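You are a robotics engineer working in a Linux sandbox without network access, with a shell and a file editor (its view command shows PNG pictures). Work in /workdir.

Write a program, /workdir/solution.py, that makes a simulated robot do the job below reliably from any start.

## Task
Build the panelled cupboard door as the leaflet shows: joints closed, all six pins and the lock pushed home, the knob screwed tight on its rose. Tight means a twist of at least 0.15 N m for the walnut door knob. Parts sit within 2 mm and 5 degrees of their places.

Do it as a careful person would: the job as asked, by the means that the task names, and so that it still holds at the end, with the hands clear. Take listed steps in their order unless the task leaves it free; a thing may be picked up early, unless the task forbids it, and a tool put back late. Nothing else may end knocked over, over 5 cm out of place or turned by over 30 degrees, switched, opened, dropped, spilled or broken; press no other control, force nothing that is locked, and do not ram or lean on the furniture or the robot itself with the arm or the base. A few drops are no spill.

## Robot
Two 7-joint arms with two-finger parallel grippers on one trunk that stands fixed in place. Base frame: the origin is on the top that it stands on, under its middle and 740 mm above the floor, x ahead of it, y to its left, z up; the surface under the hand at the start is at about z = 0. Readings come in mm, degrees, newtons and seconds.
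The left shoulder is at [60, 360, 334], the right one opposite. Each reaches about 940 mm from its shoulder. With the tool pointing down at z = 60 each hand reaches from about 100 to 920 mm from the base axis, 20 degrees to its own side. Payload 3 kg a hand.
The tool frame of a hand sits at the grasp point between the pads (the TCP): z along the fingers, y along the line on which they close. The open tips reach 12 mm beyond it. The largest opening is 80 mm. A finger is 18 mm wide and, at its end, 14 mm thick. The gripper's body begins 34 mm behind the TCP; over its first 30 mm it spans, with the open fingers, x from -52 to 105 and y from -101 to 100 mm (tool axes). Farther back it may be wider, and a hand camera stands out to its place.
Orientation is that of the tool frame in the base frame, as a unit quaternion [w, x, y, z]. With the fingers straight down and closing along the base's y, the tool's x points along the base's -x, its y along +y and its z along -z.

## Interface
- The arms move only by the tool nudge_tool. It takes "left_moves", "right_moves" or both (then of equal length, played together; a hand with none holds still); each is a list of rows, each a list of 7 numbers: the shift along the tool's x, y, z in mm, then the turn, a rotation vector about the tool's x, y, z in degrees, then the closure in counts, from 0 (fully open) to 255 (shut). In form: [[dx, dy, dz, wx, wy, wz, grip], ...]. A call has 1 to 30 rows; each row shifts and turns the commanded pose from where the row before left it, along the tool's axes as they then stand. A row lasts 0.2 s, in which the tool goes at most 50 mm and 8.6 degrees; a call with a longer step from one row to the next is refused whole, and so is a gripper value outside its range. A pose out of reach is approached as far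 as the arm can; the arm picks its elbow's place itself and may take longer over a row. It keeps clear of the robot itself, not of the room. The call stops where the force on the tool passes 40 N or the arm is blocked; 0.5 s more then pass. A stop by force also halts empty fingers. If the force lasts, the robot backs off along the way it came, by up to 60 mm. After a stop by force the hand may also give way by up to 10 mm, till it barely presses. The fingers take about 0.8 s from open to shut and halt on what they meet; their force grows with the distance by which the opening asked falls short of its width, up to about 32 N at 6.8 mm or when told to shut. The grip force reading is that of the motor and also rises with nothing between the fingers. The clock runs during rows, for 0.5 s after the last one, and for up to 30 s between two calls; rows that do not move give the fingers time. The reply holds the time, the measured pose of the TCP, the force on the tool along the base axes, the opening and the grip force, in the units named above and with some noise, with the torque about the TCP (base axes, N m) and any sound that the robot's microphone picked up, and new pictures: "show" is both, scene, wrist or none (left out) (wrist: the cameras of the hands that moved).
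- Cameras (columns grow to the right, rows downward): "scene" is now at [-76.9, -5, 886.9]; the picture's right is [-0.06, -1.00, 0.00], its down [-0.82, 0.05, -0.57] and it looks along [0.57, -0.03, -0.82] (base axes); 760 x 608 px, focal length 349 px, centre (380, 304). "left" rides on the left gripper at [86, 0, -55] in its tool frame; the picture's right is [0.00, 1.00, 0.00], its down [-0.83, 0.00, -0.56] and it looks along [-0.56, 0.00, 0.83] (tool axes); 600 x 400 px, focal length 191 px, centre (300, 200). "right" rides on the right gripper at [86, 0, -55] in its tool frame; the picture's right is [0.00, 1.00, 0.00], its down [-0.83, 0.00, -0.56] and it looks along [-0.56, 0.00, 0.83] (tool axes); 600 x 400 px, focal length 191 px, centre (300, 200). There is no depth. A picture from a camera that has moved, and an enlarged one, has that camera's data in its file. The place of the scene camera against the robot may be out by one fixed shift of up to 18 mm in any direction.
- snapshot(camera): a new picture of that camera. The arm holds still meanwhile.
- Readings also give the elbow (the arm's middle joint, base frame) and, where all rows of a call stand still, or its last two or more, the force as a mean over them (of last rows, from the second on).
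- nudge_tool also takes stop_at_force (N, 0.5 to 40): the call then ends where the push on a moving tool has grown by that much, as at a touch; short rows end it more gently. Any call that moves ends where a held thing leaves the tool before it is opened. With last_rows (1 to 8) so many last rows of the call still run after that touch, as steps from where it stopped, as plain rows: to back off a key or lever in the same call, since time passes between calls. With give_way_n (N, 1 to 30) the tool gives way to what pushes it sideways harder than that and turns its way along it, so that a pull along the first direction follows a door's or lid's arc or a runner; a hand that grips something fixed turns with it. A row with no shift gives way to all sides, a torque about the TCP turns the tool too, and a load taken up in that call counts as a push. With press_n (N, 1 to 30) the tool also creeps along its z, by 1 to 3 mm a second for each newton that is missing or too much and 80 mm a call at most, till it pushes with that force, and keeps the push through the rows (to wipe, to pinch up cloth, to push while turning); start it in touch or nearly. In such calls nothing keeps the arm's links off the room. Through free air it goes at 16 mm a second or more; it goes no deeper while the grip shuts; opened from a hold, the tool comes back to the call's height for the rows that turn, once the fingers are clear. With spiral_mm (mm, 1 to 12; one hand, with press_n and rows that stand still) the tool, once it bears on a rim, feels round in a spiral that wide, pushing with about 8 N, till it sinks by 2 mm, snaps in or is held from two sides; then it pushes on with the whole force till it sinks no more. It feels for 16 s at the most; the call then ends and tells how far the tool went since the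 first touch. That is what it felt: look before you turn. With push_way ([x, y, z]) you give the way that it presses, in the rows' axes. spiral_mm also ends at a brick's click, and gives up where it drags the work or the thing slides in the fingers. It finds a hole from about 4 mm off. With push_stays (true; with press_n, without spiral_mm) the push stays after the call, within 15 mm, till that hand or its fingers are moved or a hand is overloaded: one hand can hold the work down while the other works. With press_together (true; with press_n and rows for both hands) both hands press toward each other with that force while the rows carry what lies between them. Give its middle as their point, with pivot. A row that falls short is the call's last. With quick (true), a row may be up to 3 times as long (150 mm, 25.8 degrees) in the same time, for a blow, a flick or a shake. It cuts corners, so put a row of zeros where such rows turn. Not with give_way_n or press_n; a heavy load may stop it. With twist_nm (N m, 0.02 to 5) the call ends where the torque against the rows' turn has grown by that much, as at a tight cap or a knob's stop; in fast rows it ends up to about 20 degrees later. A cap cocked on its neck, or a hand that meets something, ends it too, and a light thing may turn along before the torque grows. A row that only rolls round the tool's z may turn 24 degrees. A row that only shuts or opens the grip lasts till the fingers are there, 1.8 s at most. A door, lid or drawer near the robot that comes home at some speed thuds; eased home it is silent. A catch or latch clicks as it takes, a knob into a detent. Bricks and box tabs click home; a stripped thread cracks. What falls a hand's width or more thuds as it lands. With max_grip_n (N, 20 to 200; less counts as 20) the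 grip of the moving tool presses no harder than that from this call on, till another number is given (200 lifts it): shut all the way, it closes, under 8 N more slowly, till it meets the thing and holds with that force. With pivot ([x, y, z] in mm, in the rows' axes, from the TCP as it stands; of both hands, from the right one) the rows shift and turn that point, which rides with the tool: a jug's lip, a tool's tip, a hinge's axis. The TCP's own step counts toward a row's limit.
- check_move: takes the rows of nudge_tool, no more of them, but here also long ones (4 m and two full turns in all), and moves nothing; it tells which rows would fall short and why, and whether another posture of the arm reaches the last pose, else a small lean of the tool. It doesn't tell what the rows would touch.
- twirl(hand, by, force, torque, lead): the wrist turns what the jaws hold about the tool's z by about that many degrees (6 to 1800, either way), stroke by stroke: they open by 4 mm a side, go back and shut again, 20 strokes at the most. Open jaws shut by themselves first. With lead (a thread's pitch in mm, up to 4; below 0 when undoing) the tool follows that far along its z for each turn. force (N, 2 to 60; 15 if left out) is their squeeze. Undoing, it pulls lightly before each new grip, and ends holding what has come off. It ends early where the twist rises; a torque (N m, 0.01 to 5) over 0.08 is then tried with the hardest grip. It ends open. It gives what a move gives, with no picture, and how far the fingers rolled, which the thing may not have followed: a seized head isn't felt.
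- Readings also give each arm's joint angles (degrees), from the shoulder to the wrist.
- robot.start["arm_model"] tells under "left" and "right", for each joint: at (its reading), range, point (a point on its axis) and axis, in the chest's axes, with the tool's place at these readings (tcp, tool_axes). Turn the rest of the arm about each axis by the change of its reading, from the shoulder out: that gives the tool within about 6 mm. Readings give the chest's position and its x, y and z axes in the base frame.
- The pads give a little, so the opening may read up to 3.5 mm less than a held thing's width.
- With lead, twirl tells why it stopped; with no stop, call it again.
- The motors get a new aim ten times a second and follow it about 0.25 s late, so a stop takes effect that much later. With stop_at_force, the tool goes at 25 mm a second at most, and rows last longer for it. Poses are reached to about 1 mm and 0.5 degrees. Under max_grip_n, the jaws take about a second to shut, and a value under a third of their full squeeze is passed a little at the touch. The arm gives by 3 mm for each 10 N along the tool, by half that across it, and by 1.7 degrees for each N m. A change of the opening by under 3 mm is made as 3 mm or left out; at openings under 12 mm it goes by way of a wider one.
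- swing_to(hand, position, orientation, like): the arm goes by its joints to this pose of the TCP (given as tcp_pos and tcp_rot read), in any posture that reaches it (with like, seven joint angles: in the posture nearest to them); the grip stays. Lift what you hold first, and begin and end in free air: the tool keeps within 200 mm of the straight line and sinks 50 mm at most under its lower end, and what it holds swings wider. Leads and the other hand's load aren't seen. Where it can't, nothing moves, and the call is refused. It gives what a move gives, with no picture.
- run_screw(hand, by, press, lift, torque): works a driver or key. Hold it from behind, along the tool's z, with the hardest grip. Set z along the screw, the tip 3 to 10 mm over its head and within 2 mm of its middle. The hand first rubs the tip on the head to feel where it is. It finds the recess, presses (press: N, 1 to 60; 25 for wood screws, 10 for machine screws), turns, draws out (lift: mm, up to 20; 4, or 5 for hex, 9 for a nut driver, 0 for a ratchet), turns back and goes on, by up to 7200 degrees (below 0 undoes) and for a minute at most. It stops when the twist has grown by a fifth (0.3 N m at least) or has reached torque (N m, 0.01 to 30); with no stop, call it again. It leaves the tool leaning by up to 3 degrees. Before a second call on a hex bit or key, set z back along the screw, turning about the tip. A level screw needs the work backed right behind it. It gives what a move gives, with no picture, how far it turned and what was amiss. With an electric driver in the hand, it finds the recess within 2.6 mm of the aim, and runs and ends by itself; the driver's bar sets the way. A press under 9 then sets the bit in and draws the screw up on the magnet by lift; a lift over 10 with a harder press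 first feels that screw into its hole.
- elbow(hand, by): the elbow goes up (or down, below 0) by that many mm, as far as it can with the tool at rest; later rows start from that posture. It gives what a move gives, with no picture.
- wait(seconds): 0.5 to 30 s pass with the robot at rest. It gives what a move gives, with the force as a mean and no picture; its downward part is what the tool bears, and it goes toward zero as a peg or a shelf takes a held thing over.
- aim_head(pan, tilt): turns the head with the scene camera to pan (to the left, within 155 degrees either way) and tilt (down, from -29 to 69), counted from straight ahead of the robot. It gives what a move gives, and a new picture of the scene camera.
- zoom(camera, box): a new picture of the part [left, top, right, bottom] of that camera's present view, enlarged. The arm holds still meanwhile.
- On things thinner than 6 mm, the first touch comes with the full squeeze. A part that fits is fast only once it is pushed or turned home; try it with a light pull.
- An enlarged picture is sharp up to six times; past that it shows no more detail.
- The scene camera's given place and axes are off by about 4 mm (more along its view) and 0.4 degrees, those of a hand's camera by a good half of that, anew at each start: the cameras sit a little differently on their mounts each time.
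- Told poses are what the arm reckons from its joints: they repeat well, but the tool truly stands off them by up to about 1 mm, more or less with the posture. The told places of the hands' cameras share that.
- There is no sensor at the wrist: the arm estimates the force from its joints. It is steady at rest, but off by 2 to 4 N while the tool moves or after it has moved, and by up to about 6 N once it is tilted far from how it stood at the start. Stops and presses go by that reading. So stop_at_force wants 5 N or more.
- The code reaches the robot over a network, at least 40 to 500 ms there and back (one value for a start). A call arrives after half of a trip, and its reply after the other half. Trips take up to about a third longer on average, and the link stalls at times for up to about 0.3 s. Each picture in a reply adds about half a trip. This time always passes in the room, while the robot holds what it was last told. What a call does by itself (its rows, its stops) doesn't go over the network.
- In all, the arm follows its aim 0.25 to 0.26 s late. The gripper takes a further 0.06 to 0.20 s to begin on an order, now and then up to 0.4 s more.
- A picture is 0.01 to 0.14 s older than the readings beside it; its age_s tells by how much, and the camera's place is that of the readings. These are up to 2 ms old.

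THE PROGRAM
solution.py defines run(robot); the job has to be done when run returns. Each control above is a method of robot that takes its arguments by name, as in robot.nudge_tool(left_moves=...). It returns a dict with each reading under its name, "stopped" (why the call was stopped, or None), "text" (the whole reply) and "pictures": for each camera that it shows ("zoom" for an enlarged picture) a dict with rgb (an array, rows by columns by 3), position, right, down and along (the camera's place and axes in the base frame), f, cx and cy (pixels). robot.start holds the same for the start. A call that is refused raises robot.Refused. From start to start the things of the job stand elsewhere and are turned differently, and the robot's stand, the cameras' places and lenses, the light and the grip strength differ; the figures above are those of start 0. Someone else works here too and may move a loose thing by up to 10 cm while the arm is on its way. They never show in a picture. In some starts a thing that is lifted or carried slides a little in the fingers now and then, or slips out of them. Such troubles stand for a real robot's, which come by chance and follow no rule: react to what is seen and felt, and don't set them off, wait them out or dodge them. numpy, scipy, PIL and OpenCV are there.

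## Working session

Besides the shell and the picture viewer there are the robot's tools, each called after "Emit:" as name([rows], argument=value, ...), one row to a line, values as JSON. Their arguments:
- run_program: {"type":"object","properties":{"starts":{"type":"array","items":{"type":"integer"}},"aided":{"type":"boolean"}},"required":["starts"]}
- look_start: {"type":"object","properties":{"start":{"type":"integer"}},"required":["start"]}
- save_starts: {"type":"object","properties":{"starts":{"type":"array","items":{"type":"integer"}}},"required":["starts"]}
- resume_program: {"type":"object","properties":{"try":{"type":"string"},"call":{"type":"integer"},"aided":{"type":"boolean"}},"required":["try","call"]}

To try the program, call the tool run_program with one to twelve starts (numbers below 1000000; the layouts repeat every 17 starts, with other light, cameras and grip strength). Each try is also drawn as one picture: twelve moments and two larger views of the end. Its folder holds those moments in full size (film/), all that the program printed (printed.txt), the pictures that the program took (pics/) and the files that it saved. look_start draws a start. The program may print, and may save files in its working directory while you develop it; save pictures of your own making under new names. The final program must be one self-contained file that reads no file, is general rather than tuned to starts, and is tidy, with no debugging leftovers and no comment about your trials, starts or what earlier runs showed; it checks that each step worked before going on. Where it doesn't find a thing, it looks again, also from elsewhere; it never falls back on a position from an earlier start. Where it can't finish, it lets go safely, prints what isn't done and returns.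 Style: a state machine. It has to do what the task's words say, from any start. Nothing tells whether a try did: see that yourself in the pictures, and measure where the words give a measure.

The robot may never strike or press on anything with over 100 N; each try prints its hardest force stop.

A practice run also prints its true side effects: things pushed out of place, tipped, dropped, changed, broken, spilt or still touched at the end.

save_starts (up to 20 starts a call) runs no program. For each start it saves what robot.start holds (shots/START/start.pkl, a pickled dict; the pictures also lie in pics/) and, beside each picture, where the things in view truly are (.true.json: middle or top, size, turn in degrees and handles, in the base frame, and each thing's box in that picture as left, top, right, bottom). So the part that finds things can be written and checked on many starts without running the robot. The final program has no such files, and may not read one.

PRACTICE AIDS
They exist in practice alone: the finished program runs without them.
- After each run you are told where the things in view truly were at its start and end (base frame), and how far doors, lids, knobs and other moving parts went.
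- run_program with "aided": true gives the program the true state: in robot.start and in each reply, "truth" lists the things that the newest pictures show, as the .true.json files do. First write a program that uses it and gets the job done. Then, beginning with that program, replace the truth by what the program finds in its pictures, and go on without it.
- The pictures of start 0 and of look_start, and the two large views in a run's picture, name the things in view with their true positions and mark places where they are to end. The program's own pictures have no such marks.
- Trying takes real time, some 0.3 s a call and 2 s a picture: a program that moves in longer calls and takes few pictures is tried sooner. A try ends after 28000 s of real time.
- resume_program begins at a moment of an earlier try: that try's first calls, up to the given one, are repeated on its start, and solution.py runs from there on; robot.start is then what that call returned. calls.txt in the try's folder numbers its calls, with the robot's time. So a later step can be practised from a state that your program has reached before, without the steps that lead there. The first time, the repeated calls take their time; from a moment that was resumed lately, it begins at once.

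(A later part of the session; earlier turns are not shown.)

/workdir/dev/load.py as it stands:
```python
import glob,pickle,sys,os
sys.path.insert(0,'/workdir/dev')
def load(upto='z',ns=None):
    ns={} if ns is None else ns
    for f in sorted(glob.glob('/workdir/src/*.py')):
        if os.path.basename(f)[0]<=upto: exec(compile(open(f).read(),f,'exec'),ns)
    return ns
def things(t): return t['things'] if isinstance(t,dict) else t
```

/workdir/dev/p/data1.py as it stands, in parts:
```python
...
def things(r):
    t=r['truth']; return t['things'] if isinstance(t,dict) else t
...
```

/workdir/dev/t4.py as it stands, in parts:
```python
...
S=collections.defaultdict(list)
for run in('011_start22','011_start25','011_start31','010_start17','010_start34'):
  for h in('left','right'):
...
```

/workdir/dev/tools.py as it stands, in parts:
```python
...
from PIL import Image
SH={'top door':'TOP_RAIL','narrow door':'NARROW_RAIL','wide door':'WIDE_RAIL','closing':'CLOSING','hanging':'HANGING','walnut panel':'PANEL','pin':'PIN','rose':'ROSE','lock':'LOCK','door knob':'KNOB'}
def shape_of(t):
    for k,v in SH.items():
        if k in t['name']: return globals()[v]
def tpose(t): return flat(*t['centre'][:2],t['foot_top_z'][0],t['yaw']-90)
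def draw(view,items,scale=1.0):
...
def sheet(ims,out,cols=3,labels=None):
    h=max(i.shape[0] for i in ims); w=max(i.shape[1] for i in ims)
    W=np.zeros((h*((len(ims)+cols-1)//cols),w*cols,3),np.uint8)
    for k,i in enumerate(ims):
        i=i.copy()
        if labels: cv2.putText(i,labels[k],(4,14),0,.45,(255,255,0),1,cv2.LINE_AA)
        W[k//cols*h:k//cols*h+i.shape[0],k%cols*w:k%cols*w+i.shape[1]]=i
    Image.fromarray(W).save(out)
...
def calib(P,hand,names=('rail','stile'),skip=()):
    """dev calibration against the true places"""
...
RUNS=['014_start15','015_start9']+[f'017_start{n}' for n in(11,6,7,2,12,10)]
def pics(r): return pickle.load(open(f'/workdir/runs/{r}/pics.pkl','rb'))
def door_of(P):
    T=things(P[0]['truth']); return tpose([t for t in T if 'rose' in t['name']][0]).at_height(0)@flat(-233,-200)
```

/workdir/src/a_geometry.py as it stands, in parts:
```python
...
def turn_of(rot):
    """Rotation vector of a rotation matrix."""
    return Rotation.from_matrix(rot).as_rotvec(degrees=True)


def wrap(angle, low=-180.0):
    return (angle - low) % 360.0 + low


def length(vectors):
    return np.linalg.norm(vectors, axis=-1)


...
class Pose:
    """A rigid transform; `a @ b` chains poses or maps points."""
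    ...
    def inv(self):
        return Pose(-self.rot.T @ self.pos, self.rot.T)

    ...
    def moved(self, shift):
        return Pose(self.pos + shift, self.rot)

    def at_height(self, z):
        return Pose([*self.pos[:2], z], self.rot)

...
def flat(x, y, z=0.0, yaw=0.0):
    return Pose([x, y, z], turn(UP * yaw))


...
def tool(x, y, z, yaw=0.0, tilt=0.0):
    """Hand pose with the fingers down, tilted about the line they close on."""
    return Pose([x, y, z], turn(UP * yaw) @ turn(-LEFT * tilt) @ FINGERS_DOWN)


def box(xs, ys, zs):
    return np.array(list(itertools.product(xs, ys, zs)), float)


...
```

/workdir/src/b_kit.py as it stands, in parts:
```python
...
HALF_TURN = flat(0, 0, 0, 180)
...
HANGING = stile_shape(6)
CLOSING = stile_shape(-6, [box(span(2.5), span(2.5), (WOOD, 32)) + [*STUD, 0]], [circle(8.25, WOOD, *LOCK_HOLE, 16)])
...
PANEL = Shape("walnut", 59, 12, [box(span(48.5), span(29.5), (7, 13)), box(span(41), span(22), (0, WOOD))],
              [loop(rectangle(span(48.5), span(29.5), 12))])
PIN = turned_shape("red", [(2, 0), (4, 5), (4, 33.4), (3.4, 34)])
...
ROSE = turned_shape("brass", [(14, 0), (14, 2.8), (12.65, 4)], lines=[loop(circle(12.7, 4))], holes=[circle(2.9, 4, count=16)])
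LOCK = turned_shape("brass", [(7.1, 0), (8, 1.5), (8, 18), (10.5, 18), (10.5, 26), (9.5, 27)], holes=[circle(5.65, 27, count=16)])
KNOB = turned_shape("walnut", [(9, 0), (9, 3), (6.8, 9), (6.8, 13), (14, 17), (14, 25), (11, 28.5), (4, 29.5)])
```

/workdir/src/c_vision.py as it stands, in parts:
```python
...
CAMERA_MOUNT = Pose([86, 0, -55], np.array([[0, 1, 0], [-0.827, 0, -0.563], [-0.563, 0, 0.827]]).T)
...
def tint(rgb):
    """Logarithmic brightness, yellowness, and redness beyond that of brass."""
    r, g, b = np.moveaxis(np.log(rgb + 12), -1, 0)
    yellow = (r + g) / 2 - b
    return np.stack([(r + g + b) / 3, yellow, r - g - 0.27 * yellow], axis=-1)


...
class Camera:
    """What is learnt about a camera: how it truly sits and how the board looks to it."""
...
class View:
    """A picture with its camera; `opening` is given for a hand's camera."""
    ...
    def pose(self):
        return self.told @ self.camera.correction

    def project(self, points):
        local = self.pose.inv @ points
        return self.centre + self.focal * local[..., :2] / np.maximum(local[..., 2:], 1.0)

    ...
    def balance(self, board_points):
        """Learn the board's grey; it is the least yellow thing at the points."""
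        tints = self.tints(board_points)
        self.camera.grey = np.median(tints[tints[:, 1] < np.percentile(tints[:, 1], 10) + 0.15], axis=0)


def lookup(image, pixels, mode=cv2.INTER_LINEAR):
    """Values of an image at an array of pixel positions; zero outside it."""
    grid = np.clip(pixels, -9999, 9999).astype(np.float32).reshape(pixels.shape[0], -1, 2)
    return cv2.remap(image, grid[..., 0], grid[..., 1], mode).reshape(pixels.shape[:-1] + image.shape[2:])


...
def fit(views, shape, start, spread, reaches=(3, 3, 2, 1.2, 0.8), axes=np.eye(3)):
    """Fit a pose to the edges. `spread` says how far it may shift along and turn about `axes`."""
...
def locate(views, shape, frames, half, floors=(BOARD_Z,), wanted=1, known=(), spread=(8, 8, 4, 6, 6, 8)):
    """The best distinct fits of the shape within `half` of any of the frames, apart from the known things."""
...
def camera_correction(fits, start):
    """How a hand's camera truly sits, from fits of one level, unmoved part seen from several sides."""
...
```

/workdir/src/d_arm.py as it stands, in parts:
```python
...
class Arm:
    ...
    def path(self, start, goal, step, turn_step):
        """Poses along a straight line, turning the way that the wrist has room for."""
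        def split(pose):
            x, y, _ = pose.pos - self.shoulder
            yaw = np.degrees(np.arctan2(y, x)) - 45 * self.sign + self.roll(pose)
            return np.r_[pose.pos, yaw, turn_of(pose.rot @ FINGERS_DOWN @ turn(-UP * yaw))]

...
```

View /workdir/tmp/s.png

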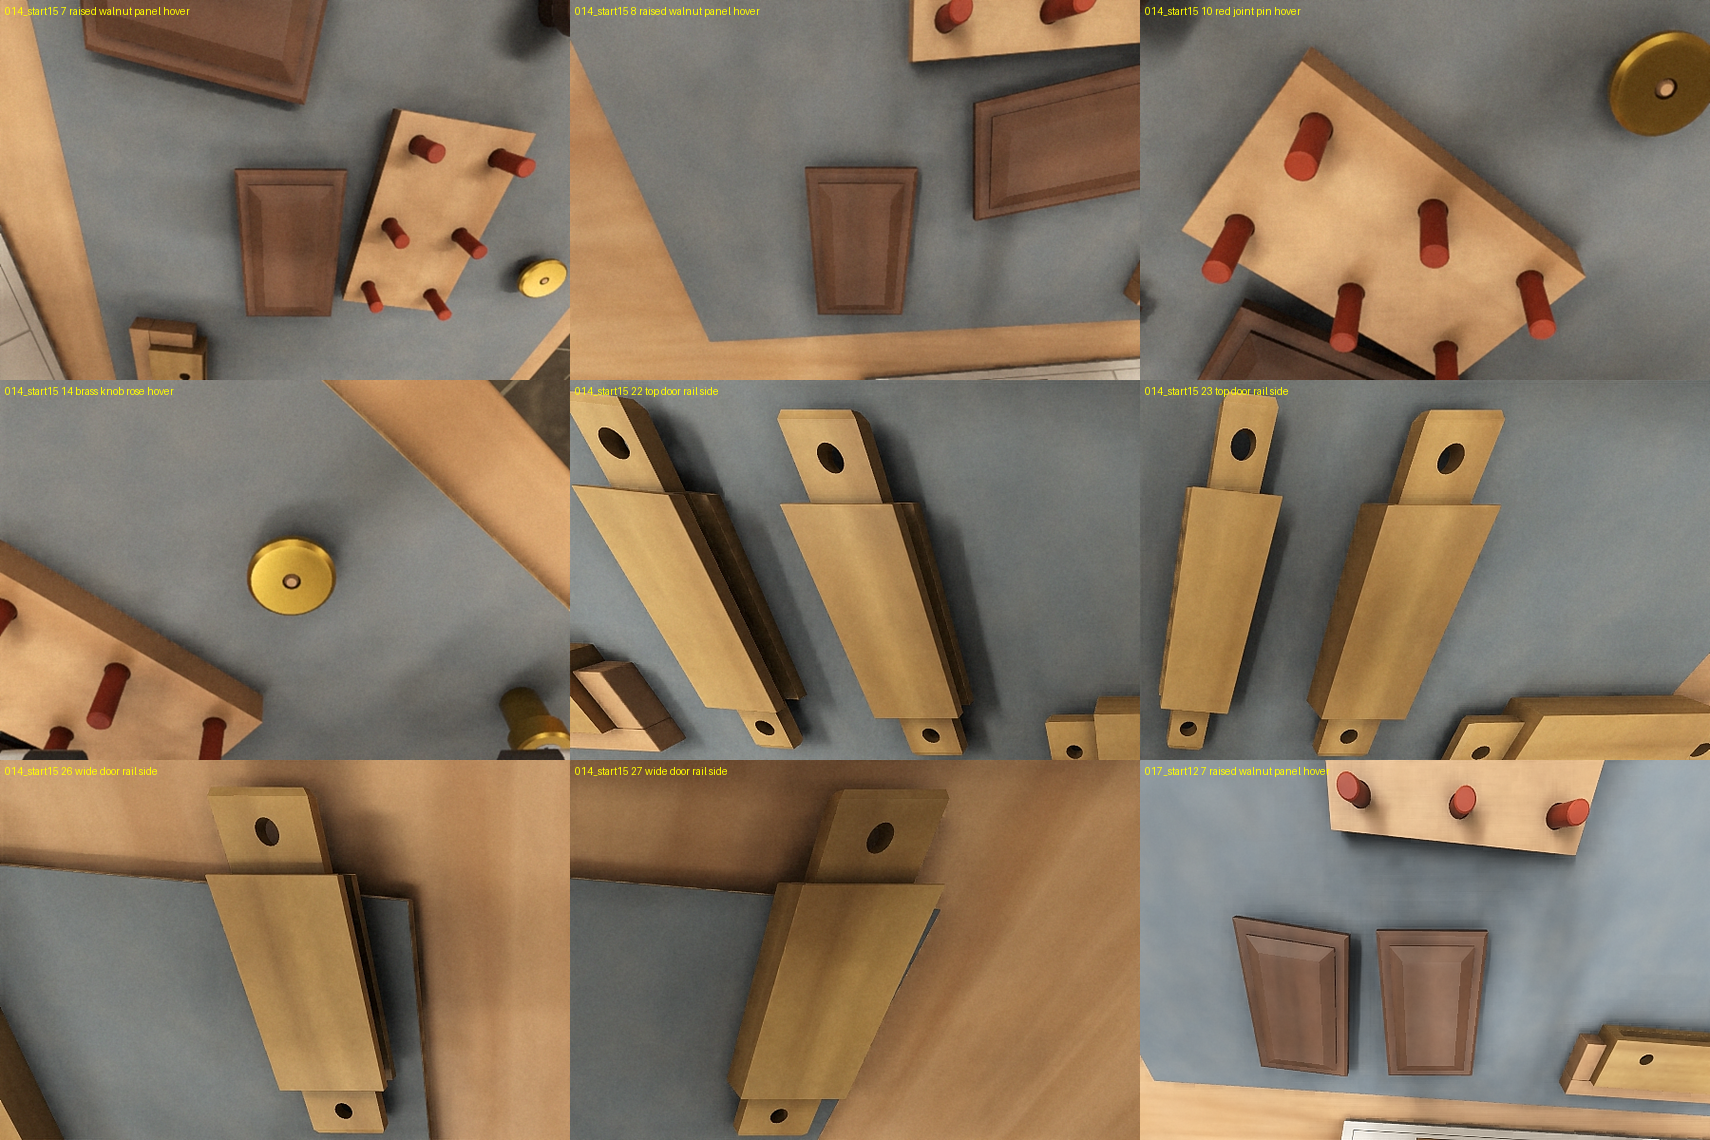

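```bash
cd /workdir/dev && cat > t10.py <<'E'
from t9 import *
import time
def calibrate(P,hand,D):
    cam=Camera(); V=[View(p['pic'],cam,p['w']) for p in P if p['hand']==hand and p['name']=='calib']
    if len(V)<3: return None,None
    S=D.at_height(9)@flat(3,-4,0,1)
    V[0].balance(D@flat(70,0,9)@box(np.linspace(-40,40,9),np.linspace(-100,100,21),[0]))
    F=[]
    for v in V:
        f=locate([v],HANGING,[S],25); F+=f
    sup=[round(f.support,2) for f in F]
    for it in range(2):
        cam.correction,S=camera_correction(F,S)
        F=[fit([v],HANGING,S,(2,2,2,1,1,1)) for v in V]
    print('  ',hand,sup,'corr',cam.correction.pos,turn_of(cam.correction.rot),'door err',(D.inv@S).pos[:2],round((D.inv@S).yaw,2),'resid',np.abs([(S.inv@f.pose).pos for f in F]).max(0))
    return cam,S
def stripes(v,s,T):
    side=np.sign((T.inv@v.pose.pos)[1]); zs=np.linspace(3.5,16.5,27)
    g=box(np.linspace(-35,35,36),[side*s.width/2],zs)
    b=tint(lookup(v.rgb,v.project(T@g)))[:,0].reshape(36,27); b=np.median(b,axis=0)
    return side,np.std(b-np.polyval(np.polyfit(zs,b,1),zs))
if __name__=='__main__':
 for r in RUNS:
    P=pics(r); D=door_of(P); print(r)
    for hand in('left','right'):
        cam,S=calibrate(P,hand,D)
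        if cam is None: continue
        out=[]; t0=time.time()
        for name in dict.fromkeys(p['name'] for p in P if p['hand']==hand and p['name']!='calib'):
            Q=[p for p in P if p['name']==name and p['hand']==hand]; s=shape_of({'name':name})
            groups=[Q] if s.round else [[q] for q in Q]
            for G in groups:
                V=[View(p['pic'],cam,p['w']) for p in G]; tt=[t for t in things(G[-1]['truth']) if shape_of(t) is s]
                if not tt: out.append(name+' no truth'); continue
                tcp=(V[-1].told@CAMERA_MOUNT.inv).pos; T=min(map(tpose,tt),key=lambda q:length((q.pos-tcp)[:2]))
                F=locate(V,s,[T@flat(3,3)],15 if s is PIN else 30,({PIN:12,ROSE:19}.get(s,9),))
                if not F: out.append(name+' NONE'); continue
                f=F[0]; e=f.pose@s.middle-T@s.middle
                o=f"{name.split()[-3 if 'rail' in name else -2][:4]} {f.support:.2f} [{e[0]:.1f} {e[1]:.1f} {e[2]:.1f}] t{f.pose.tilt:.0f}"+('' if s.round else f" y{wrap(2*(f.pose.yaw-T.yaw))/2:.1f}")
                if 'side' in name:
                    T2=f.pose if abs(wrap(f.pose.yaw-T.yaw))<90 else f.pose@HALF_TURN
                    o=f"{name[:3]} %+d %.3f"%stripes(V[0],s,T2)
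                out.append(o)
        print('     ',' | '.join(out),f'{time.time()-t0:.0f}s')
E
python3 t10.py
```

```text
014_start15
   left [1.0, 1.0, 0.99, 0.95] corr [-2.55 -1.04 -0.41] [0.02 0.15 0.38] door err [ 0.36 -0.42] -0.4 resid [0.12 0.34 0.21]
      pane 0.98 [0.5 -0.9 -0.2] t0 y-0.4 | pane 1.00 [1.2 -0.4 -0.2] t1 y-0.3 | pin 0.88 [0.8 -0.2 0.1] t2 | barr 0.85 [0.4 -0.1 0.4] t0 | rose 0.87 [0.5 -0.3 -0.1] t2 | knob 0.99 [0.8 -0.1 0.5] t0 0s
   right [0.99, 0.99, 0.98, 1.0] corr [ 0.89  0.33 -2.11] [ 0.03 -0.08 -0.09] door err [-0.08  0.01] -0.0 resid [0.13 0.17 0.31]
      door 1.00 [-0.4 -0.0 0.0] t0 y0.0 | top +1 0.184 | top -1 0.016 | door 1.00 [-0.2 0.2 -0.2] t0 y0.0 | door 1.00 [-0.1 0.3 -0.2] t0 y0.1 | wid -1 0.384 | wid +1 0.018 | stil 0.99 [-0.0 0.5 0.6] t0 y-0.5 1s
015_start9
   left [0.97, 1.0, 0.98, 0.99] corr [-0.37  1.21 -1.3 ] [ 0.01 -0.02  0.01] door err [ 0.23 -0.03] -0.1 resid [0.11 0.24 0.2 ]
      pane 0.96 [-0.8 0.2 -0.0] t1 y0.1 | pane 0.95 [-0.4 0.8 -0.3] t1 y-0.1 | pin 0.94 [-0.0 -0.5 -0.4] t2 | brass lock barrel hover NONE | rose 0.78 [-0.1 -0.0 -0.5] t3 | knob 0.98 [-0.3 -0.2 -0.0] t0 1s
   right [0.99, 0.93, 0.98, 0.93] corr [ 0.74  1.48 -5.41] [ 0.51  0.11 -0.01] door err [ 0.05 -0.59] 0.0 resid [0.16 0.11 0.27]
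      door 1.00 [0.2 0.1 0.8] t1 y-0.4 | top +1 0.075 | door 1.00 [0.1 0.6 0.4] t1 y0.0 | stil 1.00 [0.4 -0.6 1.0] t0 y-0.2 1s
017_start11
   left [1.0, 0.98, 0.95, 0.88] corr [ 0.42  0.77 -4.29] [0.04 0.09 0.04] door err [-0.16  0.7 ] -0.33 resid [0.12 0.13 0.43]
      pane 1.00 [-0.2 0.8 -0.0] t0 y-0.4 | pane 0.99 [-0.2 -0.3 -0.3] t0 y-0.6 | stil 1.00 [-0.6 -0.0 0.4] t0 y0.1 | pin 0.90 [0.2 0.3 -0.0] t2 | barr 0.86 [-0.4 0.1 0.0] t1 | rose 0.85 [-0.3 0.2 0.0] t2 | knob 1.00 [-0.4 0.2 0.5] t0 1s
   right [1.0, 0.99, 0.98, 0.96] corr [-3.24  0.15  0.26] [ 0.26 -0.2  -0.04] door err [-0.59 -0.02] 0.02 resid [0.04 0.1  0.34]
      door 1.00 [-0.3 0.1 0.0] t0 y0.0 | top +1 0.269 | top -1 0.019 | door 1.00 [-0.4 -0.0 0.3] t0 y-0.2 | door 0.91 [-0.1 0.0 10.3] t7 y0.3 | wid -1 0.166 | wid +1 0.017 1s
017_start6
   left [0.99, 0.99, 0.96, 0.91] corr [-0.79  1.31 -4.16] [-0.13  0.04  0.03] door err [0.85 0.36] -0.11 resid [0.13 0.05 0.49]
      pane 0.99 [0.6 -0.3 -0.3] t0 y0.1 | pane 0.99 [0.2 -0.3 -0.4] t0 y-0.2 | pin 0.81 [0.8 0.5 -0.2] t1 | barr 0.94 [0.7 0.5 0.0] t0 | rose 0.88 [0.7 0.2 -0.5] t2 | knob 0.99 [0.7 0.6 0.2] t0 1s
   right [1.0, 0.99, 0.99, 0.97] corr [0.83 0.51 2.35] [-0.   -0.04 -0.09] door err [ 0.31 -0.17] -0.22 resid [0.21 0.07 0.46]
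      door 1.00 [0.0 -0.2 -0.4] t0 y-0.2 | top +1 0.226 | top -1 0.019 | door 1.00 [0.1 -0.5 -0.3] t0 y-0.2 | door 1.00 [0.1 -0.2 -0.2] t0 y-0.3 | wid +1 0.032 | wid -1 0.132 | stil 1.00 [-0.3 0.2 0.3] t0 y-0.3 1s
017_start7
   left [1.0, 0.99, 0.99, 0.98] corr [ 1.14  0.4  -1.91] [ 0.01 -0.14 -0.1 ] door err [-0.18  0.19] -0.24 resid [0.05 0.16 0.14]
      pane 1.00 [-0.6 -0.3 -0.0] t0 y-0.5 | pane 1.00 [0.4 -0.1 -0.0] t1 y-0.2 | pin 0.88 [0.3 -0.1 0.1] t2 | barr 0.90 [-0.1 0.3 0.2] t0 | rose 0.84 [0.1 0.1 0.5] t2 | knob 0.99 [-0.2 0.2 0.5] t0 0s
   right [1.0, 0.99, 0.98, 0.97] corr [-0.45 -1.01 -5.57] [0.44 0.38 0.18] door err [-0.13  0.56] 0.03 resid [0.07 0.22 0.18]
      door 1.00 [0.3 0.3 0.1] t0 y0.0 | top -1 0.025 | top +1 0.088 | door 1.00 [-0.2 0.4 0.3] t0 y0.2 | door 0.96 [0.2 0.2 0.6] t0 y0.2 | wid -1 0.313 | wid +1 0.020 | stil 1.00 [0.2 -0.3 0.9] t0 y0.2 1s
017_start2
   left [0.99, 1.0, 0.97, 0.9] corr [-0.52  1.83 -4.68] [ 0.11 -0.    0.02] door err [-0.02 -0.05] -0.14 resid [0.13 0.14 0.39]
      pane 1.00 [-0.6 -0.0 0.0] t0 y0.2 | pane 0.99 [-0.5 -0.7 0.2] t0 y-0.5 | pin 0.91 [0.4 -0.1 0.0] t2 | barr 0.90 [-0.1 -0.0 0.1] t0 | rose 0.84 [-0.5 -0.2 -0.2] t1 | knob 0.99 [-0.1 -0.3 0.5] t1 0s
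   right [1.0, 0.99, 1.0, 0.98] corr [1.71 1.46 0.24] [-0.16 -0.11 -0.09] door err [ 0.37 -0.18] 0.02 resid [0.08 0.22 0.21]
      door 1.00 [0.6 -0.4 -0.1] t0 y0.0 | top +1 0.234 | top -1 0.018 | door 1.00 [0.5 -0.1 -0.1] t0 y0.1 | door 0.92 [0.5 -0.5 -0.2] t0 y0.3 | wid +1 0.023 | stil 1.00 [0.9 -0.1 0.4] t0 y0.5 1s
017_start12
   left [0.99, 0.99, 0.99, 0.98] corr [-0.67 -0.89 -1.04] [ 0.09 -0.14 -0.05] door err [-0.19 -0.64] -0.09 resid [0.14 0.07 0.12]
      pane 1.00 [-0.3 -1.0 0.8] t0 y-0.5 | pane 1.00 [1.0 -1.2 1.1] t1 y-0.1 | pin 0.84 [0.3 -1.0 0.2] t1 | barr 0.90 [0.2 -0.8 0.1] t0 | rose 0.90 [-0.3 -0.7 -0.3] t2 | knob 0.98 [-0.1 -0.9 0.1] t0 1s
   right [1.0, 0.98, 0.97, 1.0] corr [ 0.9  -1.34  1.57] [ 0.16 -0.02 -0.04] door err [-0.04 -0.34] -0.04 resid [0.05 0.07 0.33]
      door 0.99 [0.0 -0.3 -0.0] t0 y-0.5 | top -1 0.022 | top +1 0.081 | door 1.00 [0.3 -0.4 0.3] t0 y-0.1 | door 1.00 [0.1 -0.4 -0.1] t0 y-0.3 | wid -1 0.233 | wid +1 0.015 | stil 1.00 [-0.2 -0.6 0.5] t0 y0.3 1s
017_start10
   left [0.99, 0.98, 0.97, 0.94] corr [ 0.84 -1.02 -3.69] [-0.07 -0.   -0.09] door err [0.65 0.08] 0.46 resid [0.05 0.13 0.27]
      pane 1.00 [-0.2 0.3 -0.1] t0 y0.4 | pane 1.00 [0.7 0.2 -0.5] t1 y0.2 | pin 0.89 [1.1 0.5 0.0] t2 | barr 0.83 [0.1 0.6 -0.4] t0 | rose 0.88 [0.3 0.5 0.1] t2 | knob 0.97 [0.2 0.5 -0.0] t1 1s
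   right [0.99, 0.98, 0.93, 0.98] corr [-0.47  0.89 -2.6 ] [-0.03 -0.02  0.01] door err [-0.52  0.28] -0.15 resid [0.08 0.13 0.29]
      door 0.99 [-0.1 0.1 0.4] t0 y-0.1 | top +1 0.214 | top -1 0.018 | door 1.00 [-0.2 0.0 0.7] t0 y-0.1 | door 1.00 [-0.6 -0.1 0.5] t0 y0.3 | wid +1 0.021 | wid -1 0.230 | stil 1.00 [-0.5 0.5 0.6] t0 y-0.2 1s
```

```bash
cd /workdir/dev && cat > t11.py <<'E'
from t10 import *
P=pics('014_start15'); D=door_of(P); cam,S=calibrate(P,'left',D); D=S.at_height(0)
def rect(i,x0,x1,y0,y1,z,k=3):
    v=View(P[i]['pic'],cam,80); xs=np.arange(x1,x0,-1/k); ys=np.arange(y1,y0,-1/k)
    g=np.dstack([*np.meshgrid(xs,ys,indexing='ij'),np.full((len(xs),len(ys)),z)])
    im=lookup(v.rgb,v.project(D@g)).astype(np.uint8).copy()
    for x in range(x0,x1,10): cv2.line(im,(0,(x1-x)*k),(im.shape[1],(x1-x)*k),(0,255,255) if x%50==0 else (0,120,120),1); cv2.putText(im,str(x),(0,(x1-x)*k),0,.35,(255,255,0))
    for y in range(y0,y1,10): cv2.line(im,((y1-y)*k,0),((y1-y)*k,im.shape[0]),(0,255,255) if y%50==0 else (0,120,120),1); cv2.putText(im,str(y),((y1-y)*k,10),0,.3,(255,255,0))
    return im
sheet([rect(3,-50,50,-140,140,24),rect(7,90,200,150,300,24)],'/workdir/tmp/s.png',2)
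def slot(views,pose):
    a=np.radians(np.arange(180)); r=np.r_[-3:-1:5j,1:3:5j]
    g=np.dstack([np.outer(np.cos(a),r),np.outer(np.sin(a),r),np.full((180,10),27.)])
    b=sum(tint(lookup(v.rgb,v.project(pose@g)))[...,0].mean(1) for v in views)/len(views)
    c=np.mean((b.mean()-b)*np.exp(2j*a))
    return pose.yaw+np.degrees(np.angle(c))/2,abs(c)
for r in RUNS:
    P=pics(r); D=door_of(P); cam,S=calibrate(P,'left',D)
    G=[p for p in P if 'lock' in p['name']]; V=[View(p['pic'],cam,p['w']) for p in G]; T=[tpose(t) for t in things(G[-1]['truth']) if shape_of(t) is LOCK][0]
    F=locate(V,LOCK,[T@flat(2,2,0,20)],30)
    if F: print('SLOT',r,[(round(float(wrap(2*(y-T.yaw))/2),1),round(float(c),2)) for y,c in (slot(w,F[0].pose) for w in (V,V[:1],V[1:]))])
E
python3 t11.py | grep SLOT
```

```text
SLOT 014_start15 [(-0.0, 0.17), (-0.4, 0.18), (0.3, 0.17)]
SLOT 017_start11 [(0.0, 0.15), (0.3, 0.15), (-0.3, 0.15)]
SLOT 017_start6 [(0.4, 0.2), (0.7, 0.2), (0.1, 0.19)]
SLOT 017_start7 [(-0.9, 0.2), (-0.8, 0.18), (-1.1, 0.21)]
SLOT 017_start2 [(-0.0, 0.17), (-0.1, 0.17), (0.0, 0.17)]
SLOT 017_start12 [(0.1, 0.19), (0.4, 0.2), (-0.3, 0.18)]
SLOT 017_start10 [(0.7, 0.17), (0.3, 0.18), (1.0, 0.17)]
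```

View /workdir/tmp/s.png

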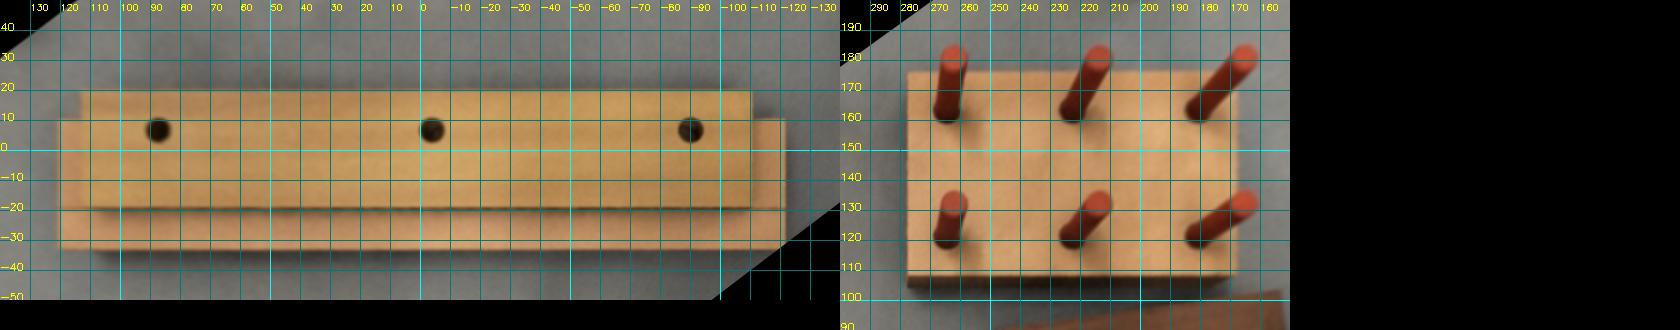

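```bash
cd /workdir/dev && cat > t12.py <<'E'
from tools import *
np.set_printoptions(precision=1,suppress=True)
ims=[];lab=[]
for r in ['011_start22','011_start25','011_start31','010_start17']:
    P=pics(r); cams={}
    for h in('left','right'):
        cams[h]=Camera(calib(P,h))
        p=[p for p in P if p['hand']==h and 'hover' in p['name']][0]; v=View(p['pic'],cams[h],p['w']); H=Pose(*p['pose'])
        v.balance(box(np.linspace(-80,80,17),np.linspace(-80,80,17),[9])+H.pos*[1,1,0])
    out=[]
    for p in P:
        if 'held' not in p['name']: continue
        n=p['name']; s=KNOB if 'knob' in n else shape_of({'name':n.replace('panel','walnut panel')}); H=Pose(*p['pose'])
        v=View(p['pic'],cams[p['hand']],p['w'])
        tt=[t for t in things(p['truth']) if shape_of(t) is s]
        t=min(tt,key=lambda t:length(np.array(t['centre'])-H.pos)) if tt else None
        if t is None or length(np.array(t['centre'])-H.pos)>40: T=None
        else: T=tpose(t)
        if s.round: G=H@tool(0,0,{PIN:34,ROSE:10,LOCK:28,KNOB:26}[s]).inv
        else:
            gs=[tool(0,17,15,y) for y in(90,-90)] if s is CLOSING else [tool(15*k*(s is PANEL),0,15,0) for k in(1,-1)]
            G=min((H@g.inv for g in gs),key=lambda q:length(q.pos-T.pos))
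        res=[]
        for d in([0,0,0],[4,0,3]):
            f=fit([v],s,G.moved(H.rot@d),(6,.5,4,1,6,1),(6,6,4,3,2,1.2,.8),H.rot); e=(H.rot.T@(f.pose.pos-G.pos))
            res.append(f"{f.support:.2f}{e}p{turn_of(H.rot.T@f.pose.rot@G.rot.T@H.rot)[1]:.0f}")
        out.append(f"{n[:6]:6s} "+' '.join(res)+(f" true{H.rot.T@(T.pos-G.pos)}t{t['tilt']}" if T else ''))
        if r=='011_start22' and len(ims)<9 and not(n.startswith(('top','wide'))) : ims.append(draw(v,[(s,f)],.8)); lab.append(n)
    print(*out,sep='\n')
sheet(ims,'/workdir/tmp/s.png',3,lab)
E
python3 t12.py
```

```text
left n 9 corr [-1.4  0.  -1.4 -0.1 -0.   0.1] med 0.081
right n 14 corr [-0.2  1.1  2.5  0.3 -0.2  0.3] med 0.101
narrow 0.80[-0.2  0.2 -0.2]p0 0.80[-0.2  0.2 -0.1]p0 true[0.3 0.2 0.1]t0
top do 0.83[-0.5  0.1  0.2]p-0 0.83[-0.5  0.1  0.2]p-0 true[-0.2 -0.4  0.3]t0
wide d 0.83[-1.2 -0.6 -0.3]p-0 0.83[-1.2 -0.6 -0.2]p-0 true[ 0.4  0.3 -0.1]t0
panel  0.95[ 1.5 -0.4  0.8]p-1 0.95[ 1.5 -0.4  0.8]p-1 true[-0.3  0.2  1.2]t0
panel  0.88[ 1.3 -0.3  0.3]p-1 0.88[ 1.3 -0.3  0.3]p-1 true[0.  0.3 0.3]t0
closin 0.95[ 1.1 -0.4 -0.4]p0 0.94[ 1.2 -0.4 -0.4]p0 true[1.5 0.2 0.4]t1
pin he 0.98[ 1.   0.1 -1.1]p1 0.42[10.2 -0.  -4.1]p9 true[-1.   0.1 -0.8]t0
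pin he 0.98[ 0.8 -0.5  0. ]p1 0.64[ 4.3 -0.2  2.9]p0 true[ 0.1 -0.1  0.6]t0
rose h 0.97[ 0.6 -0.2 -0.1]p1 0.97[ 0.3 -0.2  0.1]p0 true[-0.6  0.5  0.8]t0
lock h 0.94[ 1.4 -0.4 -0.4]p1 0.94[ 1.4 -0.4 -0.4]p1 true[ 0.   0.5 -0.2]t0
knob h 0.72[ 3.3 -0.1 -3.6]p-1 0.72[ 3.2 -0.1 -3.5]p-1 true[ 0.6  0.3 -1.3]t0
left n 8 corr [ 2.1  0.3  0.9 -0.  -0.1  0.4] med 0.096
right n 16 corr [-0.   4.4  3.   0.3 -0.   0. ] med 0.088
narrow 0.76[-0.   0.   0.2]p-0 0.76[-0.   0.   0.2]p-0 true[0.  0.3 0.1]t0
top do 0.83[-0.4  0.3 -0.5]p0 0.81[-0.4  0.3 -0.5]p0 true[ 0.  -0.2 -0.3]t0
wide d 0.86[-1.4  0.   0.1]p-0 0.86[-1.4  0.   0.1]p-0 true[-0.3 -0.   0.8]t0
panel  0.92[0.  0.  3.2]p-5 0.92[0.  0.  3.3]p-5 true[-0.   0.3  7.4]t5
panel  0.97[1.2 0.3 1.3]p-1 0.96[1.2 0.3 1.3]p-1 true[-0.6  0.4  2.1]t0
closin 0.92[-0.7  0.6 -0. ]p1 0.92[-0.6  0.6 -0. ]p1 true[-1.2  0.3  0.2]t0
pin he 0.98[ 0.5  0.6 -0.2]p1 0.44[ 7.3  0.2 -2.7]p7 true[-1.8 -0.4  0.3]t0
pin he 1.00[0.9 0.1 0.1]p1 0.61[ 7.5 -0.1 -2.2]p7 true[-0.6 -0.3  0.7]t1
rose h 0.95[ 0.8  0.3 -0.5]p0 0.95[ 0.6  0.3 -0.4]p0 true[-0.7  0.4  0.3]t0
lock h 0.95[ 1.7  0.2 -0.4]p1 0.95[ 1.7  0.2 -0.4]p1 true[ 0.9 -0.   0.1]t0
knob h 0.53[ 4.4  0.  -4.4]p-1 0.56[ 4.3  0.  -4.3]p-2 true[ 0.7 -0.2 -1.1]t1
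left n 9 corr [ 0.5  1.2 -2.9  0.1 -0.1  0. ] med 0.077
right n 14 corr [-0.3  1.1  1.9 -0.  -0.1 -0.2] med 0.076
narrow 0.83[0.1 0.2 0.4]p-0 0.82[0.1 0.2 0.5]p-0 true[0.2 0.6 1.3]t0
top do 0.86[ 0.3 -0.4  0.3]p-0 0.87[ 0.3 -0.4  0.4]p-0 true[0.1 0.  0.4]t0
wide d 0.81[-0.6 -0.4 -0.6]p-0 0.80[-0.2 -0.4 -0.7]p-0 true[-0.2  0.4  0.4]t0
panel  0.93[0.5 0.2 0.4]p-1 0.91[0.5 0.2 0.4]p-1 true[0.2 0.2 1.2]t0
panel  0.96[0.8 0.3 0.5]p-0 0.96[0.8 0.3 0.5]p-0 true[0.6 0.2 1.2]t0
closin 0.92[ 0.1 -0.2  0.1]p-0 0.93[ 0.1 -0.2  0.1]p-0 true[-0.5 -0.5  0.6]t0
pin he 0.98[-1.1  0.1 -0.8]p0 0.98[-1.3  0.  -0.5]p1 true[-1.5  0.1  0.3]t0
pin he 1.00[ 0.2 -0.1 -0.6]p1 0.77[ 0.8 -0.2 -0.1]p4 true[0.2 0.7 0.2]t0
rose h 0.97[-1.3  0.3 -1. ]p0 0.17[0.4 0.1 1.1]p3 true[ 0.6  0.2 -1.1]t1
lock h 0.85[-1.9  0.5 -0.6]p0 0.23[5.2 0.1 4.2]p-0 true[-0.3  0.5  0.2]t2
knob h 0.60[ 1.6 -0.  -3.9]p-1 0.66[ 1.5 -0.  -3.8]p-1 true[ 0.3 -0.5 -0.6]t1
left n 1 corr [-2.2 -6.   3.7 -3.3  0.4  0.9] med 0.228
right n 13 corr [ 2.8 -0.6 -1.8 -0.  -0.  -0. ] med 0.078
narrow 0.83[-0.5  0.5  0. ]p-0 0.81[-0.5  0.5  0.1]p-0 true[-0.8  0.2 -0.2]t0
top do 0.85[-0.8 -0.3 -0.2]p-0 0.85[-0.8 -0.3 -0.2]p-0 true[-0.1 -0.4 -0.4]t0
wide d 0.85[-0.2  0.4 -0.7]p-0 0.85[-0.2  0.4 -0.7]p-0 true[ 0.6 -0.3 -0.9]t0
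panel  0.60[-1.3  0.1  1.5]p2 0.66[ 6.  -0.1  0.8]p-1 true[ 0.6 -0.3  0.7]t0
panel  0.66[-0.4  0.   0.1]p3 0.60[ 1.4 -0.2  6.4]p-7 true[0.4 0.2 0.9]t0
closin 0.96[-2.4  0.2 -0.3]p-0 0.96[-2.3  0.2 -0.3]p-0 true[-2.2 -0.1  0.3]t0
pin he 0.10[ 1.4 -0.5  3.2]p-2 0.09[ 1.1 -0.5  3.6]p-2 true[ 0.2  0.3 -0.3]t0
pin he 0.10[ 0.3 -0.8  2.9]p-2 0.12[-0.1 -0.8  3.4]p-2 true[-1.5  0.5  0.3]t0
rose h 0.29[ 3.8 -0.   2.6]p1 0.26[ 4.6 -0.1  3.2]p0 true[ 2.9 -0.2  0.9]t0
lock h 0.26[ 5.4 -0.   1.4]p2 0.31[ 4.5 -0.1  2.8]p0 true[ 1.1 -0.4  0.9]t0
knob h 0.21[ 2.8  0.  -2.9]p-3 0.31[2.3 0.  2.6]p5 true[1.  0.  0.4]t0
```

View /workdir/tmp/s.png

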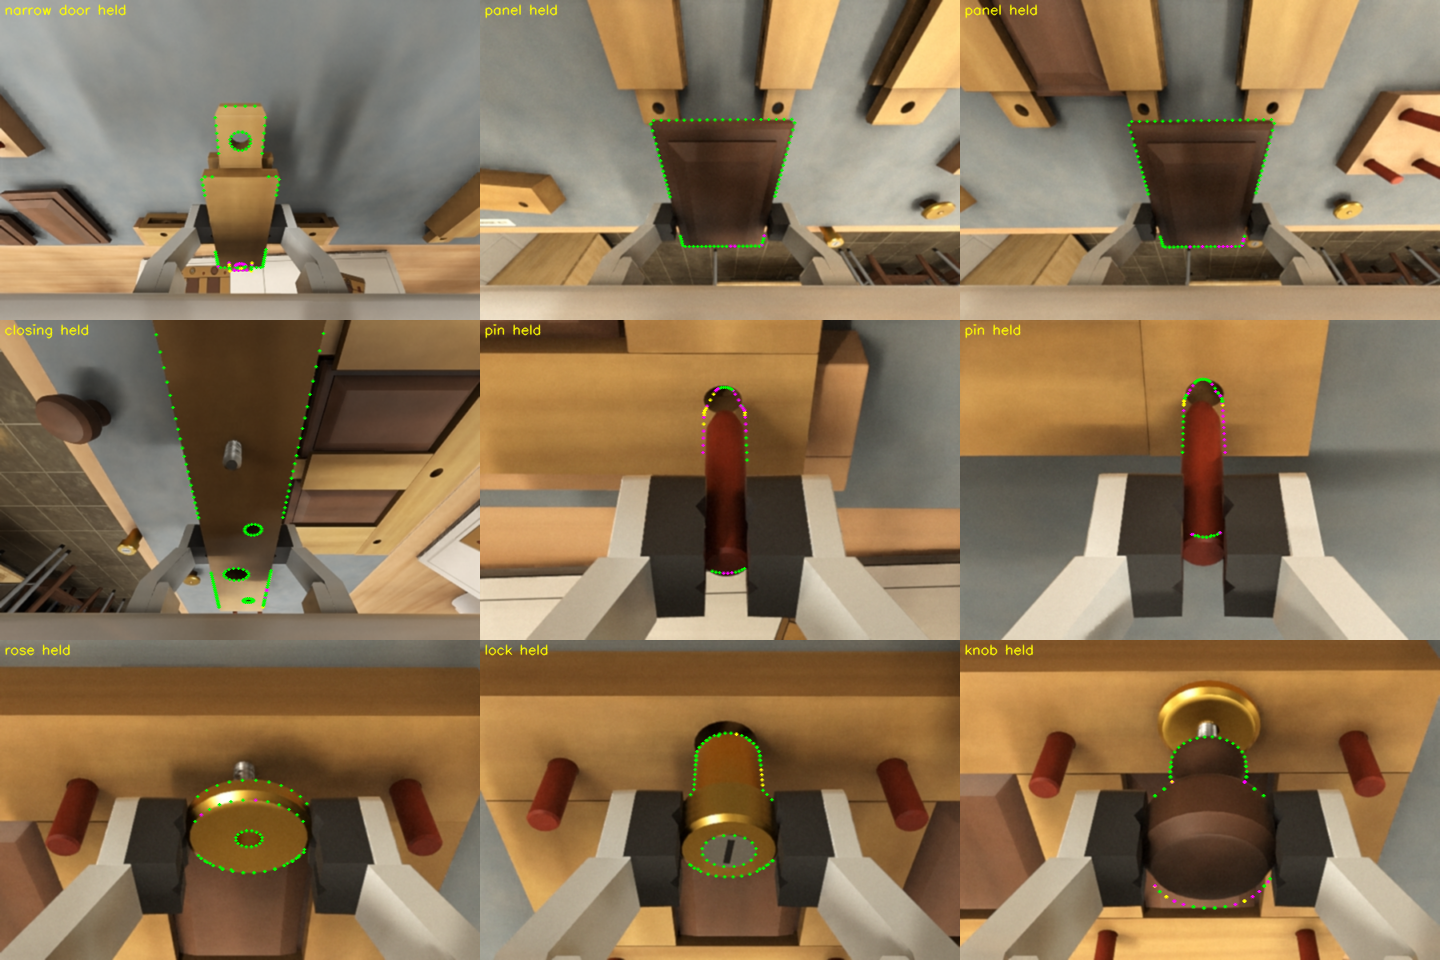

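```bash
cd /workdir && python3 - <<'E'
import sys; sys.path.insert(0,'dev')
from tools import *
for r in ['011_start22','011_start25','011_start31','010_start17','010_start34']:
    P=pics(r)
    for p in P:
        if p['name'] in('panel in','closed','done'):
            T=things(p['truth']); h=[t for t in T if 'narrow' in t['name']]
            if not h: continue
            o=np.array(h[0]['centre'][:2])-[62,-5]
            print(r,p['name'],[(t['name'].split()[-2][:4]+t['name'].split()[-1][:2],*(np.array(t['centre'][:2])-o).astype(int).tolist(),int(t['foot_top_z'][0])) for t in T if ('panel' in t['name'] or 'stile' in t['name'] or 'rail' in t['name']) and abs(t['centre'][1]-o[1])<100 and t['centre'][0]-o[0]<130])
E
grep -n "^push\|^slide\|^set" runs/011_start22/printed.txt | cut -c1-130; ls runs/011_start22
```

```text
011_start22 panel in [('doorra', 62, -89, 9), ('doorra', 62, -5, 9), ('doorra', 62, 84, 9), ('walnpa', 61, -44, 9)]
011_start22 panel in [('doorra', 62, -89, 9), ('doorra', 62, -5, 9), ('doorra', 62, 84, 9), ('walnpa', 61, -44, 9), ('walnpa', 61, 35, 9)]
011_start22 closed [('doorra', 62, -89, 9), ('doorra', 62, -5, 9), ('doorra', 62, 84, 9), ('walnpa', 61, -44, 9), ('walnpa', 61, 35, 9), ('closst', 124, 0, 9)]
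011_start22 done [('doorra', 60, -88, 9), ('doorra', 62, -5, 9), ('doorra', 63, 84, 9), ('walnpa', 60, -44, 9), ('walnpa', 62, 36, 9), ('closst', 124, -1, 9)]
011_start25 panel in [('doorra', 62, -89, 9), ('doorra', 62, -5, 9), ('doorra', 62, 83, 9), ('walnpa', 61, -45, 9)]
011_start25 panel in [('doorra', 62, -89, 9), ('doorra', 62, -5, 9), ('doorra', 62, 84, 9), ('walnpa', 61, -45, 9), ('walnpa', 61, 35, 9)]
011_start25 closed [('doorra', 62, -89, 9), ('doorra', 62, -5, 9), ('doorra', 62, 84, 9), ('walnpa', 61, -45, 9), ('walnpa', 61, 35, 9), ('closst', 124, 0, 9)]
011_start25 done [('doorra', 62, -89, 9), ('doorra', 62, -5, 9), ('doorra', 62, 84, 9), ('walnpa', 60, -45, 9), ('walnpa', 60, 35, 9), ('closst', 125, 1, 9)]
011_start31 panel in [('doorra', 62, -90, 9), ('doorra', 62, -5, 9), ('doorra', 63, 84, 9), ('walnpa', 61, -46, 9)]
011_start31 panel in [('doorra', 62, -89, 9), ('doorra', 62, -5, 9), ('doorra', 62, 85, 9), ('walnpa', 61, -45, 9), ('walnpa', 61, 36, 9)]
011_start31 closed [('doorra', 62, -89, 9), ('doorra', 62, -5, 9), ('doorra', 62, 84, 9), ('walnpa', 61, -46, 9), ('walnpa', 61, 35, 9), ('closst', 124, 0, 9)]
011_start31 done [('doorra', 62, -89, 9), ('doorra', 62, -5, 9), ('doorra', 62, 84, 9), ('walnpa', 60, -46, 9), ('walnpa', 61, 35, 9), ('closst', 124, -1, 9)]
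010_start17 panel in [('doorra', 62, -89, 9), ('doorra', 62, -5, 9), ('doorra', 62, 83, 9), ('walnpa', 118, -45, 9)]
010_start17 panel in [('doorra', 62, -88, 9), ('doorra', 62, -5, 9), ('doorra', 62, 85, 9), ('walnpa', 118, -45, 9), ('walnpa', 112, 36, 9)]
010_start17 closed [('doorra', 62, -89, 9), ('doorra', 62, -5, 9), ('doorra', 62, 84, 9), ('walnpa', 118, -46, 9), ('walnpa', 112, 35, 9)]
010_start17 done [('doorra', 62, -89, 9), ('doorra', 62, -5, 9), ('doorra', 62, 84, 9), ('walnpa', 119, -45, 9), ('walnpa', 113, 35, 9)]
010_start34 panel in [('doorra', 63, -89, 9), ('doorra', 62, -5, 9), ('doorra', 62, 84, 9), ('walnpa', 101, -45, 9)]
010_start34 panel in [('doorra', 63, -89, 9), ('doorra', 62, -5, 9), ('doorra', 62, 84, 9), ('walnpa', 101, -45, 9)]
010_start34 closed [('doorra', 63, -89, 9), ('doorra', 62, -5, 9), ('doorra', 62, 84, 9), ('walnpa', 101, -45, 9)]
010_start34 done [('doorra', 62, -90, 9), ('doorra', 62, -5, 9), ('doorra', 61, 84, 9), ('walnpa', 99, -44, 9)]
15:set        r [533.6, 40.2, 24.1] e [0.6 0.2 3.1] a [-0.3 -0.1 -0.1] F [0.1, -3.0, 2.8] T [0.33, -0.16, 0.05] w 31.2 27.8 q [   
19:slide      r [500.7, 39.7, 23.8] e [ 7.7 -0.3 -0.2] a [ 0.1  0.2 -0.1] F [2.4, 0.3, -0.8] T [0.01, 0.17, 0.07] w 31.2 27.6 q [ 
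23:slide      r [500.7, 39.4, 24.3] e [ 5.  -0.3  0.5] a [ 0.1 -0.3 -0.1] F [0.8, -1.1, -0.1] T [0.13, -0.08, -0.19] w 31.2 28.0 q
41:set        r [532.9, -43.8, 24.5] e [-0.1  0.2  3.5] a [ 0.   0.  -0.3] F [-1.4, -0.4, 0.3] T [0.01, -0.24, -0.06] w 39.6 27.9 
45:slide      r [500.5, -43.6, 24.7] e [7.5 0.4 0.7] a [ 0.1 -0.2  0.1] F [1.0, -0.7, 0.6] T [0.05, 0.0, -0.14] w 39.6 28.3 q [  -
63:set        r [533.4, 128.9, 23.9] e [ 0.4 -0.1  2.9] a [0.1 0.2 0. ] F [-0.1, -1.5, 1.8] T [0.13, -0.09, -0.1] w 49.6 28.4 q [ 
67:slide      r [499.3, 129.4, 24.1] e [6.3 0.4 0.1] a [-0.1 -0.1  0. ] F [0.6, -0.8, -0.6] T [0.11, -0.08, -0.03] w 49.6 27.6 q [
87:set        l [612.6, 0.4, 25.0] e [0.6 0.4 3. ] a [-0.1 -0.2  0.1] F [0.3, -0.8, -0.8] T [0.15, -0.11, 0.04] w 58.0 28.6 q [ 21
91:slide      l [577.8, -0.7, 25.2] e [15.8 -0.7  0.2] a [-0.2 -0.2  0. ] F [-0.1, -0.3, -1.1] T [0.11, -0.13, 0.1] w 58.0 27.8 q 
98:push       l [556.2, 0.9, 25.3] e [5.2 0.9 0.3] a [ 0.  -0.5 -0.3] F [1.6, -0.8, -1.2] T [0.21, -0.12, 0.01] w 20.0 0.1 q [ 24 
116:set        l [611.8, 80.1, 24.6] e [-0.2  0.1  2.6] a [-0.1 -0.1  0.2] F [-0.4, 0.2, 0.7] T [0.1, -0.05, -0.06] w 58.0 28.2 q 
120:slide      l [577.8, 80.3, 24.9] e [15.8  0.3 -0.1] a [-0.2 -0.1  0. ] F [1.9, -1.6, -0.8] T [0.2, 0.04, -0.01] w 58.0 28.7 q 
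127:push       l [556.1, 79.9, 25.3] e [ 5.1 -0.1  0.3] a [-0.3 -0.3  0. ] F [0.6, -0.8, -1.3] T [0.17, -0.11, 0.02] w 20.0 0.1 q 
147:set        r [593.8, 61.9, 24.0] e [-0.2 -0.1  3. ] a [ 0.   0.  -0.3] F [0.4, -1.9, 2.2] T [0.17, 0.06, 0.07] w 37.6 27.5 q [
157:push       r [590.2, 44.1, 26.5] e [ 5.2 -0.9  0.5] a [ 0.  -0.1  0. ] F [0.4, -0.2, -1.2] T [-0.16, -0.19, -0.06] w 79.6 0.0 
calls.txt
film
film.png
pics
pics.pkl
printed.txt
solution.py
```

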